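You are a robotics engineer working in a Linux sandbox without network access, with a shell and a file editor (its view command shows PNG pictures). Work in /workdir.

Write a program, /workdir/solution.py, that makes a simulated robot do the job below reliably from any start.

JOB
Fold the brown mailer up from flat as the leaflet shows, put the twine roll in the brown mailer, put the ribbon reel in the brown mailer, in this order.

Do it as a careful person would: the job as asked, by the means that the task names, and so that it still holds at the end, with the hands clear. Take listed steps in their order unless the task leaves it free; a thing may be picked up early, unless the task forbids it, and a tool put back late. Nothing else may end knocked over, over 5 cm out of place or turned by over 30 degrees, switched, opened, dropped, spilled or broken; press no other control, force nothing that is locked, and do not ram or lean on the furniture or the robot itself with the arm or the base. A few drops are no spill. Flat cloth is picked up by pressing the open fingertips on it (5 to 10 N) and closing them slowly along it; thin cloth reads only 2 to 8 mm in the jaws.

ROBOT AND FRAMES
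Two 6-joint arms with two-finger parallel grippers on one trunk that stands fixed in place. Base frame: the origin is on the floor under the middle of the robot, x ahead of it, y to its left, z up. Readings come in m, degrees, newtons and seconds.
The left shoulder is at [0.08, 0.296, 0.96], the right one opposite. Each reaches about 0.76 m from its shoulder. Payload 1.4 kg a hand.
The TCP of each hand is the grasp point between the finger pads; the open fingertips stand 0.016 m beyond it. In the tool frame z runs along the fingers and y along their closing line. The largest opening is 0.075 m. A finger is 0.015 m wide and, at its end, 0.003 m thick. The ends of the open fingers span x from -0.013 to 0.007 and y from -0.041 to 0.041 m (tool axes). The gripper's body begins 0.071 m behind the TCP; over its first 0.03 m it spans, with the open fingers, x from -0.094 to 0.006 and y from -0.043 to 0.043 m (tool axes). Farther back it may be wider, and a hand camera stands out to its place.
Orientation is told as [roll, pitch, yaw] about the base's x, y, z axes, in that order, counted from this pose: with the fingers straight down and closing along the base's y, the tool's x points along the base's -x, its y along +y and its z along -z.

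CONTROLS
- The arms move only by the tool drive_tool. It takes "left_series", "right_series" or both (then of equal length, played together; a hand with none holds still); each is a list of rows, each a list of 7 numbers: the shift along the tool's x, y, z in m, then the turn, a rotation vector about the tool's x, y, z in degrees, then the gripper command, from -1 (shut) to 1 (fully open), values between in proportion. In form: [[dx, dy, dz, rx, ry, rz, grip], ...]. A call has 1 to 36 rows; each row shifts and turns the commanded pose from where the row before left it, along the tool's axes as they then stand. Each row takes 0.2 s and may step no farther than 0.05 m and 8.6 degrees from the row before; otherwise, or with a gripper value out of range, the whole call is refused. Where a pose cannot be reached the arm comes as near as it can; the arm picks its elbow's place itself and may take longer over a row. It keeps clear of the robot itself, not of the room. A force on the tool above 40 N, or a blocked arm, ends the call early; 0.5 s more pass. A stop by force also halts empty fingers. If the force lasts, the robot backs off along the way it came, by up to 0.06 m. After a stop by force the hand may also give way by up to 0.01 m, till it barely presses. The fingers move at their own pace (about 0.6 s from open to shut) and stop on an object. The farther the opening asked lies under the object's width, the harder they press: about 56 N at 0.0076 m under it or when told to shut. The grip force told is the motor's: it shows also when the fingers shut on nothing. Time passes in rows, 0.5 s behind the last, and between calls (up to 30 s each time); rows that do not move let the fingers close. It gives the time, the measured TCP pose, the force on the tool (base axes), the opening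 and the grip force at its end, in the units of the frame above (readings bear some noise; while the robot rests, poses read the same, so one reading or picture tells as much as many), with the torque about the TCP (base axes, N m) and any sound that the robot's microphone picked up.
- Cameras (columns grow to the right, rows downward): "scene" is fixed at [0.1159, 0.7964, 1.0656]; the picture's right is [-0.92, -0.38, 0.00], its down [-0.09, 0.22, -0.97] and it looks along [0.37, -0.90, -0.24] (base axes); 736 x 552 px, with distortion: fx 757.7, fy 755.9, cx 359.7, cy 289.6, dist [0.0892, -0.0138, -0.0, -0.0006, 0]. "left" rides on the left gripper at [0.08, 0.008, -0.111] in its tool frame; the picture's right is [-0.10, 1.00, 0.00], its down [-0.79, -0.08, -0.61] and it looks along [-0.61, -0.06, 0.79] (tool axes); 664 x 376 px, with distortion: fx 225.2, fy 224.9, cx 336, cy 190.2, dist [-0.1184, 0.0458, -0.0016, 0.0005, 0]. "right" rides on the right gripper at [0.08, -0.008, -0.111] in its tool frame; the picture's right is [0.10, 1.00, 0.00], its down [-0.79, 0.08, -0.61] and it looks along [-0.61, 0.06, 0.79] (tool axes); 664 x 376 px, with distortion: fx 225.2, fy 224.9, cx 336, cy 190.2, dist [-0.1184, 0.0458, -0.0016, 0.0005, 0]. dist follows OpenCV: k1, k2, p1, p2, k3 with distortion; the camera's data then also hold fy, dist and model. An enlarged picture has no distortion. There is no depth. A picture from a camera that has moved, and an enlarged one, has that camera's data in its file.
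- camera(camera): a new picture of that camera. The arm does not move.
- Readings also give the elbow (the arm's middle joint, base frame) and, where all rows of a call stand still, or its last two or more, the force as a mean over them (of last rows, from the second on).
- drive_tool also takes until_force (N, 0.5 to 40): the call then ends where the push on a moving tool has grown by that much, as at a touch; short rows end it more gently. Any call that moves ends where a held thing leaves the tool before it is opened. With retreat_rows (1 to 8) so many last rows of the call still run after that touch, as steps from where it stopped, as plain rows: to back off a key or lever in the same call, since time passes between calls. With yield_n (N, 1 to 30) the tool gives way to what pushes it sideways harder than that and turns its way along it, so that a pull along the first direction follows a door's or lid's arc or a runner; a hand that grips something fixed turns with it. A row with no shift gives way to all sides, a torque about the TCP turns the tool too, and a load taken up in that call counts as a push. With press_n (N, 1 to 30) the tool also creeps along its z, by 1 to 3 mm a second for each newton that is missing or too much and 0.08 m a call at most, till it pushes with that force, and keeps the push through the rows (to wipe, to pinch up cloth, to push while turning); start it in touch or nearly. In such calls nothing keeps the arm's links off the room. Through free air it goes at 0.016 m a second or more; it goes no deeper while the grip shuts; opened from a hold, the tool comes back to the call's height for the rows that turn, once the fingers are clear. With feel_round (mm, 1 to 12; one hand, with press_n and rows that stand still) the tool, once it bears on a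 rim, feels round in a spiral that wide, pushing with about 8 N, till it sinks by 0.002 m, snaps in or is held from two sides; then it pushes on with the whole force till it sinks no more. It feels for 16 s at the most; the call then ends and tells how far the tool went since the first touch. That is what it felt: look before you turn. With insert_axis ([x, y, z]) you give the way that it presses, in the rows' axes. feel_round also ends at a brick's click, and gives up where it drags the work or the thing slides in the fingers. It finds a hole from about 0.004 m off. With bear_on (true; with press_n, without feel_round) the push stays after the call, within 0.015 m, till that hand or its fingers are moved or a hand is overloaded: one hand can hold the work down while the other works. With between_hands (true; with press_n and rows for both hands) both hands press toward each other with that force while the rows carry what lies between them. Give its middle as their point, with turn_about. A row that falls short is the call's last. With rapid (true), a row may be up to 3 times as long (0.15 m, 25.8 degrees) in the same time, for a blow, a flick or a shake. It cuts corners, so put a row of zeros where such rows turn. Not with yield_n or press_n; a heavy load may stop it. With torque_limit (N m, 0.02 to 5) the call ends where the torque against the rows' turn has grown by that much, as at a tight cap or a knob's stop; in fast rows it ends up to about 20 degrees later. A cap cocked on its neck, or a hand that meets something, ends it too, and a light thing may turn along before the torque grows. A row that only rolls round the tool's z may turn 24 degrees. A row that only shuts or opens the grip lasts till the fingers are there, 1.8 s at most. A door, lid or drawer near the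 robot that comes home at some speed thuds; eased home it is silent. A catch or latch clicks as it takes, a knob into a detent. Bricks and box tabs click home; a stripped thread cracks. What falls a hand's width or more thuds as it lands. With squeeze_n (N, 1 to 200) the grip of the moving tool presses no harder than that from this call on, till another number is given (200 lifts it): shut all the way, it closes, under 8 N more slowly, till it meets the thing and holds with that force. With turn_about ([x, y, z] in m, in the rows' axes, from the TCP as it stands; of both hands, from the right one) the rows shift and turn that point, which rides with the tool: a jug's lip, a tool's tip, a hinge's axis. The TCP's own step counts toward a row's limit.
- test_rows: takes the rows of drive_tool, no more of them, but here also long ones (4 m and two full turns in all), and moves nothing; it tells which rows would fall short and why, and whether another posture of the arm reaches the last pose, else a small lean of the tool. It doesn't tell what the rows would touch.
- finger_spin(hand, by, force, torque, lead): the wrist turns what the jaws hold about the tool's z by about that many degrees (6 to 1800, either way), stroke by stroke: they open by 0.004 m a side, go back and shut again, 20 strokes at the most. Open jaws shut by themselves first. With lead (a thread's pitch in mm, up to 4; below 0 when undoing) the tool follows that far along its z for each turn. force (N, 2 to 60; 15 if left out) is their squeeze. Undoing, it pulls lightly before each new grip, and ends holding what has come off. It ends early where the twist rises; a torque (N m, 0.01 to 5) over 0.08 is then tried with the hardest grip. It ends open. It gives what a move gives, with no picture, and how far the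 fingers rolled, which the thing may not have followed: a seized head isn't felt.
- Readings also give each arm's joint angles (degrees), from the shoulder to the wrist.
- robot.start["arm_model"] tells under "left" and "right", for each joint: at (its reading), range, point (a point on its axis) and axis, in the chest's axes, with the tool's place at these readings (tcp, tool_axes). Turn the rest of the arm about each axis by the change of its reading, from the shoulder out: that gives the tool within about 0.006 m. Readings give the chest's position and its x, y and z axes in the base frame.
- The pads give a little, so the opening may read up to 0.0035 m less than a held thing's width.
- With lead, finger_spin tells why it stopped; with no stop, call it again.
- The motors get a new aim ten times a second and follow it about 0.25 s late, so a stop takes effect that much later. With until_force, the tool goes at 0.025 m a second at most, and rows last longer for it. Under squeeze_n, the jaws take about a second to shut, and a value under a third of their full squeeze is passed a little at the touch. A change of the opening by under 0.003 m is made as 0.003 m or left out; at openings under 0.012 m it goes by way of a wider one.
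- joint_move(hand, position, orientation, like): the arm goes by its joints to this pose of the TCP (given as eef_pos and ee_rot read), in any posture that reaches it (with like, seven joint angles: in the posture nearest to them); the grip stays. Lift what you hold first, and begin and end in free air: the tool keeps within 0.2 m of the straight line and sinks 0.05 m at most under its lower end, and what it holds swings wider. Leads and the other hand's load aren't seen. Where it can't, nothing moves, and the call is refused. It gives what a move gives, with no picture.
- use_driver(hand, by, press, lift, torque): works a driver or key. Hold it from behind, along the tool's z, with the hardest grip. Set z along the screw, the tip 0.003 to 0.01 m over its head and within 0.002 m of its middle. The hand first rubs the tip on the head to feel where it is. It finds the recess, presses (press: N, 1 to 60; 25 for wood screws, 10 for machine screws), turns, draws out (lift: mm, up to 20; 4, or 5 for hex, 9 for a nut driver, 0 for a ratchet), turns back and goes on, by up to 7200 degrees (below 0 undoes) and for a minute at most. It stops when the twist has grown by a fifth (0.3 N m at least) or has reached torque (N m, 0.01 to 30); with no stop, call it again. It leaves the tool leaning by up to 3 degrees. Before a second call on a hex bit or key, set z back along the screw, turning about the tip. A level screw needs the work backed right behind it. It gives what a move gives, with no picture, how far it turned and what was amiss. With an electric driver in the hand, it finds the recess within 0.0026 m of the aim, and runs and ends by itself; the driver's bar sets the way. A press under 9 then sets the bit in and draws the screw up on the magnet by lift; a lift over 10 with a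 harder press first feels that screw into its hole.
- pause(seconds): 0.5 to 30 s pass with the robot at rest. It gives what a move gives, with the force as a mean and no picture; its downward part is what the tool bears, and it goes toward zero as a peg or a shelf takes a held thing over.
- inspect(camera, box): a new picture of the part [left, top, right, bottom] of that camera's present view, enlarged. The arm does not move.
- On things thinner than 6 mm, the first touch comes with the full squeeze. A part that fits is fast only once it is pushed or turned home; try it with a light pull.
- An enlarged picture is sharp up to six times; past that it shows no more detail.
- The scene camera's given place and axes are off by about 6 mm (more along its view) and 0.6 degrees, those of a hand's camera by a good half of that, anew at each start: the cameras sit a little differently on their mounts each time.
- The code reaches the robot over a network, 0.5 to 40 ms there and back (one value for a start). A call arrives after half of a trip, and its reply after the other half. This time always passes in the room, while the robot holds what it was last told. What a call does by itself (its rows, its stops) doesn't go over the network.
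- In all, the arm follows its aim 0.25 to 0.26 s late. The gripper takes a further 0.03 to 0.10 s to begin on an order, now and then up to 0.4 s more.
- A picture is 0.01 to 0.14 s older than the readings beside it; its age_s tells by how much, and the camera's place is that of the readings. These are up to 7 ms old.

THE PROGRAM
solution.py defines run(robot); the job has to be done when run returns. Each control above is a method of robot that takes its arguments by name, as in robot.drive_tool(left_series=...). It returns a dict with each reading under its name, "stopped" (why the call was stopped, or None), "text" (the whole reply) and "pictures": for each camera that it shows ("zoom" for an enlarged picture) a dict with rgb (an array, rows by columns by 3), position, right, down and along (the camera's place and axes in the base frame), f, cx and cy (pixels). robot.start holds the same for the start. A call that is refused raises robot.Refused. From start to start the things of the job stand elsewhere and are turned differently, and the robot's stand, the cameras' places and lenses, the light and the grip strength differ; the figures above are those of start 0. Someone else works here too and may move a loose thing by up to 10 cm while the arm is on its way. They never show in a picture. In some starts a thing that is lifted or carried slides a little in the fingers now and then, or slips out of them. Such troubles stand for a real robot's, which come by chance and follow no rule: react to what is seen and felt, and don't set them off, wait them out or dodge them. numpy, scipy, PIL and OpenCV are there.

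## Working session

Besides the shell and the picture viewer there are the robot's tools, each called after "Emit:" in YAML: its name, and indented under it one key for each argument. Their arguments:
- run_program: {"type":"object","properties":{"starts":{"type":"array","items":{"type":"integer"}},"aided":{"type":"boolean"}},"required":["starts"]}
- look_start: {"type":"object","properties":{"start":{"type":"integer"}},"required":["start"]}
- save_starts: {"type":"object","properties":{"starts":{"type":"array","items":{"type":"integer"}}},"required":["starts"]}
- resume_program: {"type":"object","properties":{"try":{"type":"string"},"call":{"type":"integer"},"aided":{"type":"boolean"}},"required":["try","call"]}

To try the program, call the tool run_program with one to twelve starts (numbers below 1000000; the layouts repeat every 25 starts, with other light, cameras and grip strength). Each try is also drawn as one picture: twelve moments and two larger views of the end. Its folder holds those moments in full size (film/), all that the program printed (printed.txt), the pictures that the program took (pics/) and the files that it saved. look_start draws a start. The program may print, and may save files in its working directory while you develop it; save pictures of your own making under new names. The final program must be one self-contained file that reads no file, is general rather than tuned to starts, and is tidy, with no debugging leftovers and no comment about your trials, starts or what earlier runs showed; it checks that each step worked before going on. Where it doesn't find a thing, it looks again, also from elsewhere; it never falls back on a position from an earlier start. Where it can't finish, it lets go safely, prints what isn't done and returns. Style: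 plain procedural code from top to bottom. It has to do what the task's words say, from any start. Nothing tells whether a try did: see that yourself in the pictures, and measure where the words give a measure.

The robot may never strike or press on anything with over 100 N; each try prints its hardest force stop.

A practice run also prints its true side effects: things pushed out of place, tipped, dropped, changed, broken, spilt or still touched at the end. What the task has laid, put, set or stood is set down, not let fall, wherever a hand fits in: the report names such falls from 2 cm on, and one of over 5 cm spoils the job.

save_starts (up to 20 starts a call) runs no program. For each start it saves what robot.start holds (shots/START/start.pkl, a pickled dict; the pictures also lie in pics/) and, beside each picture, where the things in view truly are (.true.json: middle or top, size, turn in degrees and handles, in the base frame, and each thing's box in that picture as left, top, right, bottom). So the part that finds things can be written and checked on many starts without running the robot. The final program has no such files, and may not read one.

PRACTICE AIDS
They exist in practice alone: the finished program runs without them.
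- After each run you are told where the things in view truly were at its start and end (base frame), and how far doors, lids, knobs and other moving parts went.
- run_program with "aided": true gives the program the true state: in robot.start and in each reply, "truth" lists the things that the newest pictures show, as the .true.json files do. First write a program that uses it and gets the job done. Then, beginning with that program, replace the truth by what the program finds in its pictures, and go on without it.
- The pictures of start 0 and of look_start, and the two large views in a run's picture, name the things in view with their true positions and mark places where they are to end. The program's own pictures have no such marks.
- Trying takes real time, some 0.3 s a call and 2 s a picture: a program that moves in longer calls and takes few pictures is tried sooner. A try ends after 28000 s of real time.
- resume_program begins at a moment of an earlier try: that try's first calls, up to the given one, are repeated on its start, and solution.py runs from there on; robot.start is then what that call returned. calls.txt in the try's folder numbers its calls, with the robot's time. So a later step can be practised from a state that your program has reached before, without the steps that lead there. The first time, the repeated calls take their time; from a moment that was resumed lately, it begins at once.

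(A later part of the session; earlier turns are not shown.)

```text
truly, at the end (base frame, m): brown mailer middle [0.449, 0.011, 0.742], turned -89.0 degrees; twine roll middle [0.464, 0.05, 0.762], turned 125.0 degrees; brown mailer inside top [0.453, 0.011, 0.743], turned -89.0 degrees; ribbon reel middle [0.442, -0.008, 0.753], turned -83.0 degrees; brown mailer left lid wing middle [0.5, 0.108, 0.845], turned to -0.0 degrees (shut 90.0, open 0.0); brown mailer left wall top middle [0.447, 0.096, 0.794], turned to 95.0 degrees (shut 90.0, open 0.0); brown mailer left outer wall middle [0.447, 0.099, 0.768], turned to 89.5 degrees (shut 90.0, open 0.0); brown mailer right lid wing middle [0.505, -0.084, 0.845], turned to -0.8 degrees (shut 90.0, open 0.0); brown mailer left inner wall middle [0.447, 0.092, 0.768], turned to 84.2 degrees (shut 90.0, open 0.0); brown mailer right wall top middle [0.452, -0.074, 0.794], turned to 93.7 degrees (shut 90.0, open 0.0); brown mailer right outer wall middle [0.452, -0.078, 0.768], turned to 89.5 degrees (shut 90.0, open 0.0); brown mailer right inner wall middle [0.452, -0.071, 0.768], turned to 85.5 degrees (shut 90.0, open 0.0); brown mailer tuck flap middle [0.497, 0.012, 0.916], turned to 16.9 degrees (shut 90.0, open 0.0); brown mailer lid middle [0.502, 0.012, 0.844], turned to -0.3 degrees (shut 90.0, open 0.0); brown mailer front wall middle [0.398, 0.009, 0.768], turned to 89.4 degrees (shut 90.0, open 0.0); wooden tray middle [0.465, 0.645, 0.754], turned -90.0 degrees
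truly, parts that move: brown mailer right front ear turns from 90 (shut) to 0 (open) degrees: -0 at the start, -32.5 to 153.6 on the way, 89.4 at the end; brown mailer right inner wall turns from 90 (shut) to 0 (open) degrees: -0 at the start, -0 to 110.8 on the way, 85.5 at the end; brown mailer tuck flap turns from 90 (shut) to 0 (open) degrees: -0 at the start, -0 to 24.7 on the way, 16.9 at the end; brown mailer right wall top turns from 90 (shut) to 0 (open) degrees: -0 at the start, -0.5 to 98.2 on the way, 93.7 at the end; brown mailer right outer wall turns from 90 (shut) to 0 (open) degrees: -0 at the start, -0.2 to 90.4 on the way, 89.5 at the end; brown mailer right back ear turns from 90 (shut) to 0 (open) degrees: 0 at the start, 0 to 143.6 on the way, 89.4 at the end; brown mailer front wall turns from 90 (shut) to 0 (open) degrees: 0 at the start, 0 to 147.8 on the way, 89.4 at the end; brown mailer back wall turns from 90 (shut) to 0 (open) degrees: -0 at the start, -0.1 to 127.5 on the way, 89.4 at the end
The mailer is folded, with the twine roll and the ribbon reel in it.

start 219: the program ran to its end; ended at 676 s after 452 calls; force stops 1, the hardest at 40 N; side effects: none; picture: runs/068_start219/film.png
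truly, at the start (base frame, m): brown mailer middle [0.387, 0.114, 0.741], turned 49.0 degrees; twine roll middle [0.401, 0.378, 0.759], turned 59.0 degrees; brown mailer inside top [0.384, 0.116, 0.743], turned 49.0 degrees; ribbon reel middle [0.398, -0.122, 0.75], turned -21.0 degrees; brown mailer left inner wall middle [0.273, -0.017, 0.741], turned to -0.0 degrees (shut 90.0, open 0.0); brown mailer left wall top middle [0.292, 0.005, 0.741], turned to -0.0 degrees (shut 90.0, open 0.0); brown mailer left outer wall middle [0.311, 0.027, 0.741], turned to -0.0 degrees (shut 90.0, open 0.0); brown mailer left front ear middle [0.374, -0.017, 0.741], turned to -0.0 degrees (shut 90.0, open 0.0); brown mailer left back ear middle [0.259, 0.083, 0.741], turned to 0.0 degrees (shut 90.0, open 0.0); brown mailer right lid wing middle [0.333, 0.288, 0.741], turned to 0.0 degrees (shut 90.0, open 0.0); brown mailer left lid wing middle [0.207, 0.143, 0.741], turned to 0.0 degrees (shut 90.0, open 0.0); brown mailer front wall middle [0.445, 0.063, 0.741], turned to 0.0 degrees (shut 90.0, open 0.0); brown mailer back wall middle [0.328, 0.165, 0.741], turned to -0.0 degrees (shut 90.0, open 0.0); brown mailer right back ear middle [0.4, 0.245, 0.741], turned to 0.0 degrees (shut 90.0, open 0.0); brown mailer lid middle [0.271, 0.215, 0.741], turned to -0.0 degrees (shut 90.0, open 0.0); brown mailer tuck flap middle [0.216, 0.263, 0.741], turned to -0.0 degrees (shut 90.0, open 0.0)
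truly, at the end (base frame, m): brown mailer middle [0.525, -0.03, 0.741], turned -89.0 degrees; twine roll middle [0.595, 0.397, 0.759], turned 59.0 degrees; brown mailer inside top [0.529, -0.03, 0.743], turned -89.0 degrees; ribbon reel middle [0.614, -0.184, 0.75], turned -22.0 degrees; brown mailer right front ear middle [0.47, -0.138, 0.766], turned to -10.1 degrees (shut 90.0, open 0.0); brown mailer right inner wall middle [0.527, -0.203, 0.749], turned to 17.1 degrees (shut 90.0, open 0.0); brown mailer right wall top middle [0.527, -0.175, 0.742], turned to -0.2 degrees (shut 90.0, open 0.0); brown mailer left inner wall middle [0.522, 0.143, 0.749], turned to 13.6 degrees (shut 90.0, open 0.0); brown mailer left front ear middle [0.467, 0.076, 0.766], turned to -10.1 degrees (shut 90.0, open 0.0); brown mailer right outer wall middle [0.527, -0.145, 0.742], turned to 0.0 degrees (shut 90.0, open 0.0); brown mailer left wall top middle [0.523, 0.115, 0.742], turned to 0.9 degrees (shut 90.0, open 0.0); wooden tray middle [0.465, 0.595, 0.754], turned -90.0 degrees; brown mailer right lid wing middle [0.62, -0.125, 0.836], turned to -0.7 degrees (shut 90.0, open 0.0); brown mailer right back ear middle [0.588, -0.136, 0.765], turned to 0.2 degrees (shut 90.0, open 0.0); brown mailer left outer wall middle [0.523, 0.085, 0.742], turned to 0.3 degrees (shut 90.0, open 0.0); brown mailer front wall middle [0.472, -0.031, 0.768], turned to 87.0 degrees (shut 90.0, open 0.0)
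truly, parts that move: brown mailer left inner wall turns from 90 (shut) to 0 (open) degrees: -0 at the start, -0.1 to 37.4 on the way, 13.6 at the end; brown mailer left wall top turns from 90 (shut) to 0 (open) degrees: -0 at the start, -0.1 to 10 on the way, 0.9 at the end; brown mailer left outer wall turns from 90 (shut) to 0 (open) degrees: -0 at the start, -0.3 to 1 on the way, 0.3 at the end; brown mailer left front ear turns from 90 (shut) to 0 (open) degrees: -0 at the start, -24.8 to 0.3 on the way, -10.1 at the end; brown mailer left back ear turns from 90 (shut) to 0 (open) degrees: 0 at the start, 0 to 0.5 on the way, 0.4 at the end; brown mailer right lid wing turns from 90 (shut) to 0 (open) degrees: 0 at the start, -0.8 to 0.4 on the way, -0.7 at the end; brown mailer left lid wing turns from 90 (shut) to 0 (open) degrees: 0 at the start, 0 to 0.5 on the way, 0.4 at the end; brown mailer front wall turns from 90 (shut) to 0 (open) degrees: 0 at the start, 0 to 145.8 on the way, 87 at the end
Stopped, because the mailer is no longer seen as it should stand. Not done: fold the mailer, put the twine roll in the mailer, put the ribbon reel in the mailer.

start 223: the program ran to its end; ended at 1095 s after 709 calls; force stops 0; side effects: none; picture: runs/068_start223/film.png
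truly, at the start (base frame, m): brown mailer middle [0.423, -0.119, 0.741], turned 13.0 degrees; twine roll middle [0.405, 0.261, 0.759], turned 16.0 degrees; brown mailer inside top [0.422, -0.115, 0.743], turned 13.0 degrees; ribbon reel middle [0.296, -0.317, 0.75], turned -56.0 degrees; brown mailer left lid wing middle [0.295, 0.012, 0.741], turned to 0.0 degrees (shut 90.0, open 0.0); brown mailer left front ear middle [0.335, -0.217, 0.741], turned to -0.0 degrees (shut 90.0, open 0.0); brown mailer front wall middle [0.44, -0.194, 0.741], turned to 0.0 degrees (shut 90.0, open 0.0); brown mailer tuck flap middle [0.373, 0.103, 0.741], turned to -0.0 degrees (shut 90.0, open 0.0); brown mailer left outer wall middle [0.31, -0.144, 0.741], turned to -0.0 degrees (shut 90.0, open 0.0); brown mailer lid middle [0.389, 0.032, 0.741], turned to -0.0 degrees (shut 90.0, open 0.0); brown mailer left back ear middle [0.301, -0.067, 0.741], turned to 0.0 degrees (shut 90.0, open 0.0); brown mailer left wall top middle [0.281, -0.15, 0.741], turned to -0.0 degrees (shut 90.0, open 0.0); brown mailer left inner wall middle [0.253, -0.156, 0.741], turned to -0.0 degrees (shut 90.0, open 0.0); brown mailer back wall middle [0.406, -0.042, 0.741], turned to -0.0 degrees (shut 90.0, open 0.0); brown mailer right front ear middle [0.544, -0.17, 0.741], turned to -0.0 degrees (shut 90.0, open 0.0); brown mailer right lid wing middle [0.483, 0.054, 0.741], turned to 0.0 degrees (shut 90.0, open 0.0)
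truly, at the end (base frame, m): brown mailer middle [0.436, -0.039, 0.742], turned -94.0 degrees; twine roll middle [0.445, -0.006, 0.762], turned 13.0 degrees; brown mailer inside top [0.44, -0.039, 0.743], turned -94.0 degrees; ribbon reel middle [0.427, -0.066, 0.753], turned -58.0 degrees; brown mailer right lid wing middle [0.481, -0.138, 0.845], turned to 0.3 degrees (shut 90.0, open 0.0); wooden tray middle [0.415, 0.495, 0.754], turned -90.0 degrees; brown mailer right wall top middle [0.431, -0.124, 0.794], turned to 93.5 degrees (shut 90.0, open 0.0); brown mailer right outer wall middle [0.431, -0.127, 0.768], turned to 89.5 degrees (shut 90.0, open 0.0); brown mailer right inner wall middle [0.431, -0.12, 0.768], turned to 85.7 degrees (shut 90.0, open 0.0); brown mailer tuck flap middle [0.48, -0.041, 0.916], turned to 17.1 degrees (shut 90.0, open 0.0); brown mailer left lid wing middle [0.494, 0.054, 0.845], turned to 0.2 degrees (shut 90.0, open 0.0); brown mailer left wall top middle [0.442, 0.046, 0.794], turned to 95.0 degrees (shut 90.0, open 0.0); brown mailer lid middle [0.488, -0.042, 0.844], turned to 0.8 degrees (shut 90.0, open 0.0); brown mailer left outer wall middle [0.442, 0.05, 0.768], turned to 89.5 degrees (shut 90.0, open 0.0); brown mailer front wall middle [0.385, -0.035, 0.768], turned to 89.5 degrees (shut 90.0, open 0.0); brown mailer left inner wall middle [0.442, 0.043, 0.768], turned to 84.2 degrees (shut 90.0, open 0.0)
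truly, parts that move: brown mailer left lid wing turns from 90 (shut) to 0 (open) degrees: 0 at the start, 0 to 0.4 on the way, 0.2 at the end; brown mailer left front ear turns from 90 (shut) to 0 (open) degrees: -0 at the start, -27.5 to 154.5 on the way, 89.4 at the end; brown mailer front wall turns from 90 (shut) to 0 (open) degrees: 0 at the start, 0 to 146 on the way, 89.5 at the end; brown mailer tuck flap turns from 90 (shut) to 0 (open) degrees: -0 at the start, -0 to 23.1 on the way, 17.1 at the end; brown mailer left outer wall turns from 90 (shut) to 0 (open) degrees: -0 at the start, -0.2 to 90.5 on the way, 89.5 at the end; brown mailer lid turns from 90 (shut) to 0 (open) degrees: -0 at the start, -10.5 to 12.1 on the way, 0.8 at the end; brown mailer left back ear turns from 90 (shut) to 0 (open) degrees: 0 at the start, 0 to 144.7 on the way, 89.4 at the end; brown mailer left wall top turns from 90 (shut) to 0 (open) degrees: -0 at the start, -0 to 98.9 on the way, 95 at the end
The mailer is folded, with the twine roll and the ribbon reel in it.
```

```bash
cd /workdir; ls; wc -l src/*.py solution.py; ls runs/068_start215 runs/068_start219 | head -40
```

```text
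dev
final.sh
mk.sh
pics
runs
shots
solution.py
src
src_052
src_054
src_055
src_056
src_057
src_061
src_062
src_066
src_067
src_068
start0
tmp
   295 src/a_core.py
   310 src/b_vis.py
   104 src/c_cal.py
   199 src/c_find.py
   408 src/d_fold.py
   343 src/d_side.py
   267 src/e_job.py
   103 src/x_dbg.py
  1843 solution.py
  3872 total
runs/068_start215:
calls.txt
film
film.png
pics
printed.txt
solution.py

runs/068_start219:
calls.txt
film
film.png
pics
printed.txt
solution.py
```

```bash
cd /workdir; cat src/a_core.py src/c_find.py
```

```text
"""Fold a mailer up from flat with two arms, then set a twine roll and a ribbon reel down in it.

The arms and cameras are first calibrated on the flat blank, whose outline is fitted to the pictures all through the
job. The things are moved out of the way, and the blank is slid to where both hands reach it. While one hand holds
it, the other raises the front and back walls, folds the ears in and rolls each side wall over until its tab clicks.
The joints are soft, so a push is ordered as the offset that their stiffness asks for.

Places in the base frame are in metres, places on the mailer or the hand in millimetres, angles in degrees.
S holds what is known so far: the commanded poses, the calibration, the mailer's pose X and its folds.
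"""
import cv2
import numpy as np
from scipy.optimize import least_squares
from scipy.spatial.transform import Rotation

TABLE = 0.74
HANDS = ('left', 'right')
SIDE = {'left': -1, 'right': 1}
OTHER = {'left': 'right', 'right': 'left'}
DOWN = np.diag([-1., 1., -1.])
JOINTS = [0, 1, 3, 4, 5, 6]
STIFFNESS = np.array([80., 80., 80., 10., 10., 10.])
S = {}


class Stuck(Exception):
    """A step did not work, however often it was tried."""


# ---------------------------------------------------------------- geometry

def A(*v):
    return np.array(v, float)


def rot(x=0., y=0., z=0.):
    return cv2.Rodrigues(np.radians(A(x, y, z)))[0]


def rotvec(R):
    return np.degrees(Rotation.from_matrix(R).as_rotvec())


def wrap(a):
    return (a + 180) % 360 - 180


def sin(a):
    return np.sin(np.radians(a))


def cos(a):
    return np.cos(np.radians(a))


def unit(v):
    return v / (np.linalg.norm(v, axis=-1, keepdims=True) + 1e-12)


def flat_pose(x, y, yaw):
    return rot(z=yaw), A(x, y, TABLE)


def yaw_of(X):
    return np.degrees(np.arctan2(X[0][1, 0], X[0][0, 0]))


def stance(az=0., tilt=0., lean=0., flip=False):
    """Tool axes: closing along the y of a frame turned by az, fingers tilted toward that y,
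    wrist leaning to the camera's side, which is that frame's -x (+x if flipped)."""
    return rot(z=az) @ rot(x=tilt) @ rot(z=180 * flip) @ rot(y=-lean) @ DOWN


# ---------------------------------------------------------------- arms

def setup(robot):
    start = robot.start
    S.clear()
    S.update(robot=robot, last=start, arm={}, cmd={}, grip={}, offset={}, mount={}, cast={}, unsure=set(HANDS),
             folds={}, at={}, pins={}, clicks=0)
    C, c = np.array(start['chest axes']).T, np.array(start['chest position'])
    for h in HANDS:
        m = start['arm_model'][h]
        S['arm'][h] = dict(at=np.array(m['at'])[JOINTS], range=np.array(m['range'])[JOINTS],
                           point=np.array(m['point'])[JOINTS] @ C.T + c,
                           axis=unit(np.array(m['axis'])[JOINTS] @ C.T), p=C @ m['tcp'] + c,
                           R=Rotation.from_matrix(C @ np.array(m['tool_axes']).T).as_matrix())
        S['cmd'][h] = reading(h)
        S['grip'][h] = min(width(h), 75.)
        S['offset'][h], S['mount'][h] = np.zeros(6), np.zeros(6)
    S['mount']['scene'] = np.zeros(6)


def listen(reply):
    """Count the clicks of the tabs."""
    S['clicks'] += any('heard' in line and 'click' in line for line in reply['text'].split('\n'))
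    return reply


def reading(h):
    turn = Rotation.from_euler('xyz', S['last'][h + '_ee_rot'], degrees=True).as_matrix()
    return np.array(S['last'][h + '_eef_pos']), turn @ DOWN


def joints(h):
    return np.array(S['last'][h + '_joint angles'])[JOINTS]


def width(h):
    return S['last'][h + '_width'] * 1000


def forward(h, q):
    """TCP place and axes, and each joint's point and axis."""
    m = S['arm'][h]
    R, t, points, axes = np.eye(3), np.zeros(3), [], []
    for a, p, d in zip(m['axis'], m['point'], np.radians(q - m['at'])):
        points.append(R @ p + t)
        axes.append(R @ a)
        Q = cv2.Rodrigues(a * d)[0]
        t, R = t + R @ (p - Q @ p), R @ Q
    return R @ m['p'] + t, R @ m['R'], np.array(points), np.array(axes)


def inverse(h, p, R):
    """Joint angles for a pose, and the degrees left to the nearest limit."""
    m, s = S['arm'][h], SIDE[h]
    d = p - m['point'][0]
    q = A(s * np.degrees(np.arctan2(d[1], d[0])), 40, 90, 50, 90, 0)
    D = forward(h, q)[1].T @ R
    q[5] = s * np.degrees(np.arctan2(D[1, 0] - D[0, 1], D[0, 0] + D[1, 1]))
    for _ in range(40):
        P, Q, points, axes = forward(h, q)
        e = np.r_[p - P, 0.2 * cv2.Rodrigues(R @ Q.T)[0].ravel()]
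        if np.linalg.norm(e) < 1e-4:
            break
        J = np.vstack([np.cross(axes, P - points).T, 0.2 * axes.T])
        step = np.degrees(J.T @ np.linalg.solve(J @ J.T + 1e-4 * np.eye(6), e))
        q += step * min(1, 25 / np.abs(step).max())
    q = wrap(q)
    off_trunk = min((p + R @ A(0.1, 0, -0.12))[0] - 0.14, points[4, 0] - 0.16)
    spare = min(np.minimum(q - m['range'][:, 0], m['range'][:, 1] - q).min(), q[2] - 30, 500 * off_trunk)
    return q, spare if np.linalg.norm(e) < 1e-3 else -99


def shifted(h, q, pose, dq):
    """The pose, reached at joint angles q, after they have changed by dq."""
    (p0, R0), (p1, R1) = forward(h, q)[:2], forward(h, q + dq)[:2]
    return pose[0] + p1 - p0, R1 @ R0.T @ pose[1]


def true_pose(h):
    return shifted(h, joints(h), reading(h), S['offset'][h])


def command(h, p, R, push=None, at=None):
    """What to order so that the TCP truly stands at (p, R) while pushing with a force at a point."""
    q = inverse(h, p, R)[0]
    dq = -S['offset'][h]
    if push is not None:
        points, axes = forward(h, q)[2:]
        dq = dq + np.degrees(np.cross(axes, at - points) @ push / STIFFNESS)
    return shifted(h, q, (p, R), dq)


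def rows_for(h, way, step, turn):
    (p, R), rows = S['cmd'][h], []
    for q, Q, opening in way:
        spin = rotvec(R.T @ Q)
        n = int(max(1, np.ceil(np.linalg.norm(q - p) / step - 1e-6), np.ceil(np.linalg.norm(spin) / turn)))
        for grip in np.linspace(S['grip'][h], S['grip'][h] if opening is None else opening, n + 1)[1:]:
            rows.append([float(x) for x in (*(R.T @ (q - p) / n), *(spin / n), grip / 37.5 - 1)])
            R = R @ rot(*(spin / n))
        p, R, S['grip'][h] = q, Q, grip
    S['cmd'][h] = p, R
    return rows


def drive(ways, step=0.03, turn=8, still=0, **options):
    """Run the hands through their waypoints (place, axes, opening in mm). False if cut short."""
    series = {h: rows_for(h, way, step, turn) for h, way in ways.items()}
    n = max(len(rows) for rows in series.values()) + still
    for h, rows in series.items():
        rows += [[0, 0, 0, 0, 0, 0, float(S['grip'][h] / 37.5 - 1)]] * (n - len(rows))
    for i in range(0, n, 36):
        reply = S['robot'].drive_tool(**{h + '_series': rows[i:i + 36] for h, rows in series.items()}, **options)
        S['last'] = listen(reply)
        if reply['stopped'] or 'short by' in reply['text']:
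            print('CUT', str(reply['stopped'])[:70], [l[55:170] for l in reply['text'].split('\n') if 'short' in l])  # DEV
            if 'blocked' in str(reply['stopped']): open('blocked.txt', 'a').write(f"{[(h, S['cmd'][h][0], len(series.get(h, ''))) for h in HANDS]}\n{reply['text']}\n\n")  # DEV
            if S.get('loud'): print(reply['text'])  # DEV
            for h in HANDS if reply['stopped'] else series:
                S['cmd'][h] = reading(h)
                S['unsure'].add(h)
            for h in [h for h in S['pins'] if reply['stopped'] and h not in series]:
                pin(h, *S['pins'].pop(h))
            return False
    return True


def partway(start, end, share):
    (p0, R0), (p1, R1, opening) = start[:2], end
    return p0 + share * (p1 - p0), R0 @ rot(*share * rotvec(R0.T @ R1)), opening


def bear_down(h, goal):
    """Go to a waypoint far beyond what the hand touches. In one call the robot would take itself for blocked."""
    return (all(go(h, partway(S['cmd'][h], goal, share), step=0.015) for share in (1 / 3, 1 / 2))
            and go(h, goal, step=0.015, still=1))


def pin(h, pressed, touching, *way_off):
    """Bear down on the mailer until unpin. A stop lets go of it; then the hand bears down anew."""
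    for share in (1, 0.8, 0.6):
        if bear_down(h, partway(touching, pressed, share)):
            break
        go(h, touching, step=0.012)
    S['pins'][h] = pressed, touching, *way_off


def unpin(h):
    way = S['pins'].pop(h)
    go(h, *way[1:-1], step=0.012, still=1)
    go(h, way[-1], step=0.02)
    rep('unpin')  # DEV
    retire(h)


def go(h, *way, **options):
    return drive({h: way}, **options)


def set_grip(h, opening, **options):
    return go(h, (*S['cmd'][h], opening), **options)


def jump(h, p, R):
    """A move by the joints, which also makes the commanded pose known again."""
    angles = Rotation.from_matrix(R @ DOWN).as_euler('xyz', degrees=True)
    try:
        S['last'] = listen(S['robot'].joint_move(hand=h, position=[float(x) for x in p],
                                                 orientation=[float(x) for x in angles]))
    except S['robot'].Refused:
        print('REFUSED jump', h, p)  # DEV
        return False
    if S['last']['stopped']: print('JUMP CUT', S['last']['stopped'])  # DEV
    S['cmd'][h] = np.array(p), R
    S['unsure'].discard(h)
    return True


def swing(h, p, R, opening=None):
    """Waypoints through free air on which the joints turn evenly."""
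    p0, R0 = S['cmd'][h]
    q0, q1 = inverse(h, p0, R0)[0], inverse(h, p, R)[0]
    n = int(max(np.abs(q1 - q0).max() / 6, np.linalg.norm(p - p0) / 0.035)) + 1
    way = [(p0 + (p - p0) * k / n, forward(h, q0 + (q1 - q0) * k / n)[1], opening) for k in range(1, n)]
    return way + [(p, R, opening)]


def home(h):
    return A(0.33, -0.33 * SIDE[h], 0.97), DOWN


def approach(h, waypoint, height=0.88):
    """Through free air to a waypoint, keeping the TCP above a height until right over it."""
    p, R, opening = waypoint
    p0, R0 = S['cmd'][h]
    over = A(*p[:2], max(height, p[2]))
    if np.linalg.norm((p - p0)[:2]) > 0.03 or np.linalg.norm(rotvec(R0.T @ R)) > 20 or h in S['unsure']:
        if p0[2] < height - 0.002:
            go(h, (A(*p0[:2], height), R0, None), step=0.045)
        go(h, *swing(h, over, R, opening), step=0.04)
        if h in S['unsure']:
            jump(h, over, R)
    return go(h, waypoint, step=0.04)


def let_go():
    for h in HANDS:
        if h not in S['pins']:
            retire(h)
    for h in list(S['pins']):
        unpin(h)


def retire(h):
    p, R = S['cmd'][h]
    if np.linalg.norm(p - home(h)[0]) < 0.001 and h not in S['unsure']:
        return
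    if p[2] < 0.85:
        go(h, (A(p[0], p[1], 0.86), R, None), step=0.045)
    go(h, *swing(h, *home(h), 0), step=0.045)
    if h in S['unsure']:
        jump(h, *home(h))


# ---------------------------------------------------------------- the table and the two things

THINGS = {'twine roll': (0.025, 0.038, 0.005), 'ribbon reel': (0.027, 0.020, 0)}
RING = A(*[(cos(a), sin(a), 0) for a in range(0, 360, 20)])
OVERVIEWS = ((0.33, 0.28, -4), (0.36, 0.28, 28), (0.42, 0.12, 5), (0.42, 0.4, 15))


def ramp(v, low, high):
    return np.clip((v - low) / (high - low), 0, 1)


def prepare(pic):
    """Mark what the robot and the mailer cover in a picture."""
    mailer = silhouette(pic, panels(S['X'], S['folds']))
    pic['covered'] = np.maximum(pic['robot'], cv2.dilate(mailer, np.ones((7, 7))))
    return pic


def likeness(pic, name, places, gap):
    """From 0 to 1, how much the picture looks as if the thing stood at each of the places."""
    radius, height, rounding = THINGS[name]
    foot = np.c_[places, np.full(len(places), TABLE)][:, None]
    behind = np.sum((pic['position'] - foot) * RING, 2) < radius
    level = foot + A(0, 0, 1) * np.where(behind, height - rounding, rounding)[..., None]
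    points = np.stack([level + (radius - gap) * RING, level + (radius + gap) * RING,
                       foot + A(0, 0, height) + 0.45 * radius * RING], 1)
    q = project(pic, points.reshape(-1, 3)).reshape(*points.shape[:3], 2)
    seen = in_view(pic, points.reshape(-1, 3), 2).reshape(q.shape[:3]) & (sample(pic['covered'], q) < 0.5)
    red, yellow, light = (sample(pic[k], q).transpose(1, 0, 2) for k in ('red', 'yellow', 'light'))
    light = np.log(light + 3)
    contrast = np.sqrt((red[0] - red[1]) ** 2 + (yellow[0] - yellow[1]) ** 2 + 0.04 * (light[0] - light[1]) ** 2)
    lamplight = np.clip(np.median(red[1] + yellow[1], 1)[:, None] / 4 + 0.015, 0, 0.05)
    outline = ramp(contrast, 0.03, 0.1) * ramp(red[1] - 2 * lamplight, 0.04, 0) * ramp(yellow[1], 0.25, 0.18)
    red, yellow = red[2] - lamplight, yellow[2] - lamplight
    if name == 'twine roll':
        top = ramp(red + yellow, 0.15, 0.27) * ramp(red, 0.35, 0.28) * ramp(red, 0.03, 0.08)
    else:
        top = ramp(light[2] - np.median(light[1], 1)[:, None], -0.05, 0.15) * ramp(red, -0.025, 0)
        top *= ramp(yellow, 0.2, 0.15) * ramp(yellow, 0, 0.035)
    return np.prod([np.mean(valid * score, 1) / np.maximum(np.mean(valid, 1), 0.75)
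                    for valid, score in ((seen[:, 0] & seen[:, 1], outline), (seen[:, 2], top))], 0)


def spot(pic, name, near=None):
    """How well the thing is seen, and where on the table."""
    places = GRID[::2, ::2].reshape(-1, 2)
    places = places[(np.abs(places[:, 0] - 0.48) < 0.3) & (np.abs(places[:, 1]) < 0.56)]
    if near is not None:
        places = places[np.linalg.norm(places - near, axis=1) < 0.15]
    coarse = likeness(pic, name, places, 0.008)
    steps = np.arange(-0.012, 0.0121, 0.001)
    around = places[np.argmax(coarse)] + np.stack(np.meshgrid(steps, steps), 2).reshape(-1, 2)
    fine = likeness(pic, name, around, 0.004)
    return (coarse.max() + fine.max()) / 2, np.average(around, 0, np.maximum(fine - 0.85 * fine.max(), 0) + 1e-9)


def overview(h, x, y, lean):
    approach(h, (A(x, -SIDE[h] * y, 1), stance(0, 0, lean), 0))
    return prepare(look(h))


def find_thing(name, pics=()):
    """Note where a thing stands, looking from more and more places until it is plainly seen."""
    found = [spot(pic, name) for pic in pics]
    for view in OVERVIEWS[2 if pics else 0:]:
        for h in HANDS if name == 'twine roll' else HANDS[::-1]:
            if not any(score > 0.85 for score, _ in found):
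                found.append(spot(overview(h, *view), name))
                retire(h)
    score, place = max(found, key=lambda sighting: sighting[0])
    print('found', name, np.round([f[0] for f in found], 2), place * 1000, titem(name))  # DEV
    S['at'][name] = place
    return score > 0.7


def area(shapes):
    """The cells of the grid under these outlines."""
    mask = np.zeros(GRID.shape[:2], np.uint8)
    for shape in shapes:
        cv2.fillPoly(mask, [np.round((shape[:, 1::-1] - GRID[0, 0, ::-1]) / CELL * 8).astype(np.int32)], 1, shift=3)
    return mask > 0


def cell(places):
    index = np.round((places[..., :2] - GRID[0, 0]) / CELL).astype(int)
    return tuple(np.clip(index, 0, A(*GRID.shape[:2]).astype(int) - 1).T)


def footprint(X, folds):
    return [BLANK[name]['loops'][0] @ R.T + t for name, (R, t) in panels(X, folds).items()]


def distance_to(cells):
    return cv2.distanceTransform((~cells).astype(np.uint8), cv2.DIST_L2, 5) * CELL


def table_colours(pics):
    """The colours of the table's plane as most pictures show them, its brightness being 1."""
    views = []
    for pic in pics:
        covered, seen = from_above(pic, pic['covered'], 0)
        layers = np.array([from_above(pic, pic[k], 0)[0] for k in ('red', 'yellow', 'light')])
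        seen &= covered < 0.5
        middle = seen & (np.abs(GRID[..., 0] - 0.48) < 0.14) & (np.abs(GRID[..., 1]) < 0.27)
        if middle.any():
            layers[2] /= np.median(layers[2][middle])
            views.append(np.where(seen, layers, np.inf))
    views = np.sort(views, 0)
    return np.take_along_axis(views, np.maximum(np.isfinite(views).sum(0) - 1, 0)[None] // 2, 0)[0]


def survey(pics):
    """Find the table's edges and the leaflet that stands at its back."""
    red, yellow, light = table_colours(pics)
    x, y, seen = GRID[:, 0, 0], GRID[0, :, 1], np.isfinite(red)
    for place in S['at'].values():
        seen &= np.linalg.norm(GRID - place, axis=2) > 0.06
    foreign = seen & ((np.abs(red + 0.05) > 0.1) | (np.abs(yellow + 0.025) > 0.1))

    def share(cells, band, axis):
        return np.compress(band, cells, axis).sum(axis) / np.maximum(np.compress(band, seen, axis).sum(axis), 6)

    near = x[(x < 0.45) & (share(foreign, np.abs(y) < 0.25, 1) > 0.6)].max(initial=x[seen.any(1)][0])
    left = y[(y > 0.2) & (share(foreign, np.abs(x - near - 0.2) < 0.15, 0) > 0.7)].min(initial=0.6)
    floor = share(seen & (red > 0.3), np.abs(x - near - 0.06) < 0.04, 0) > 0.5
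    right = y[(y < -0.15) & floor].max(initial=-1)
    right = right if right > -1 else min(place[1] for place in S['at'].values()) - 0.05
    white = seen & (light > 1.35) & (red + yellow > 0) & (GRID[..., 0] > near + 0.3) & (y > right) & (y < left)
    white = cv2.morphologyEx(white.astype(np.uint8), cv2.MORPH_OPEN, np.ones((2, 6))) > 0
    S['leaflet'] = np.maximum.accumulate(white, 0)
    S['edges'] = near, x[white.any(1)].min(initial=0.8), right, left


# ---------------------------------------------------------------- keeping track of the mailer

def match(pic, X, folds):
    loose = {name: 10 for name, angle in folds.items() if angle and not name.endswith('ear')}
    return fit([pic], X, folds, loose, (10, 10, 1.5, 0.3, 0.3, 4), (16, 12, 8, 6, 4, 3, 3))


def merit(F):
    return F['hits'] * (1.5 - 0.5 / max(F['share'], 0.01))


def search_near(pic):
    """Poses within about 12 cm of the last known one whose outline covers the most card."""
    card, steps = (2 * pic['card'] - 1) * (1 - pic['robot']), np.arange(-0.12, 0.121, 0.024)
    poses = [flat_pose(S['X'][1][0] + dx, S['X'][1][1] + dy, yaw_of(S['X']) + turn)
             for dx in steps for dy in steps for turn in (-20, 0, 20)]
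    return sorted(poses, key=lambda X: -np.sum(card * silhouette(pic, panels(X, S['folds']))))[:4]


def observe(h, *guesses):
    """Update the mailer's pose from a new picture, and note how its flaps are seen to stand.
    The guesses are other ways that they may stand. Tells how far it lay from where it was thought to be."""
    states = [{**S['folds'], **guess} for guess in ({}, *guesses)]
    for camera in (h, 'scene', OTHER[h]):
        pic = look(camera)
        best = max((match(pic, S['X'], folds) for folds in states), key=merit)
        if best['share'] < 0.7 and not S['pins']:
            poses = search_near(pic) if S['folds'] else search_flat(pic, range(0, 360, 4))
            best = max([best] + [match(pic, X, folds) for X in poses for folds in states], key=merit)
        told(pic, best)  # DEV
        if best['share'] > 0.55 and best['hits'] > 40:
            moved = np.linalg.norm((best['X'][1] - S['X'][1])[:2])
            S.update(X=flat_pose(*best['X'][1][:2], yaw_of(best['X'])), seen=best['folds'], picture=pic)
            return moved
    raise Stuck('the mailer is no longer seen as it should stand')


def adopt(*flaps):
    """Take these flaps to stand as they were last seen. Gives the first one's angle."""
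    S['folds'].update({flap: S['seen'][flap] for flap in flaps if flap in S['seen']})
    return S['folds'].get(flaps[0], 0)


def ear_contrast(pic, name, folds):
    """From 0 to 1, how plainly the picture shows an edge where an ear's free edges would be with these folds."""
    (R, t), ear = panels(S['X'], folds)[name], BLANK[name]
    free = np.all(np.abs(ear['points'][:, :2]) > (0.089, 0.06), 1)
    P, along = ear['points'][free] @ R.T + t, ear['tangents'][free] @ R.T
    q = project(pic, P)
    across = unit(project(pic, P + 1e-4 * along) - q)[:, ::-1] * (1, -1)
    light = np.log(sample(pic['light'], q[:, None] + np.arange(-4, 5)[:, None] * across[:, None]) + 3)
    step = np.abs(light[:, 3:] - light[:, :-3]).max(1)
    return np.mean(ramp(step, 0.08, 0.25) * in_view(pic, P, 4) * (sample(pic['robot'], q) < 0.5))


def sticks_out(h, wall):
    """Whether the last picture shows a wall's ear standing out to the side, and not folded in."""
    name = f'{h} {wall} ear'
    leans = (58, 61, 64, 67) if wall == 'back' else (72, 76, 80)
    outside, inside = (max(ear_contrast(S['picture'], name, {wall: lean, name: angle})
                           for angle in angles for lean in leans)
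                       for angles in (range(-40, 76, 4), range(76, 112, 4)))
    print('  ear seen', name, round(inside, 2), round(outside, 2))  # DEV
    return outside > max(1.25 * inside, 0.07)
```

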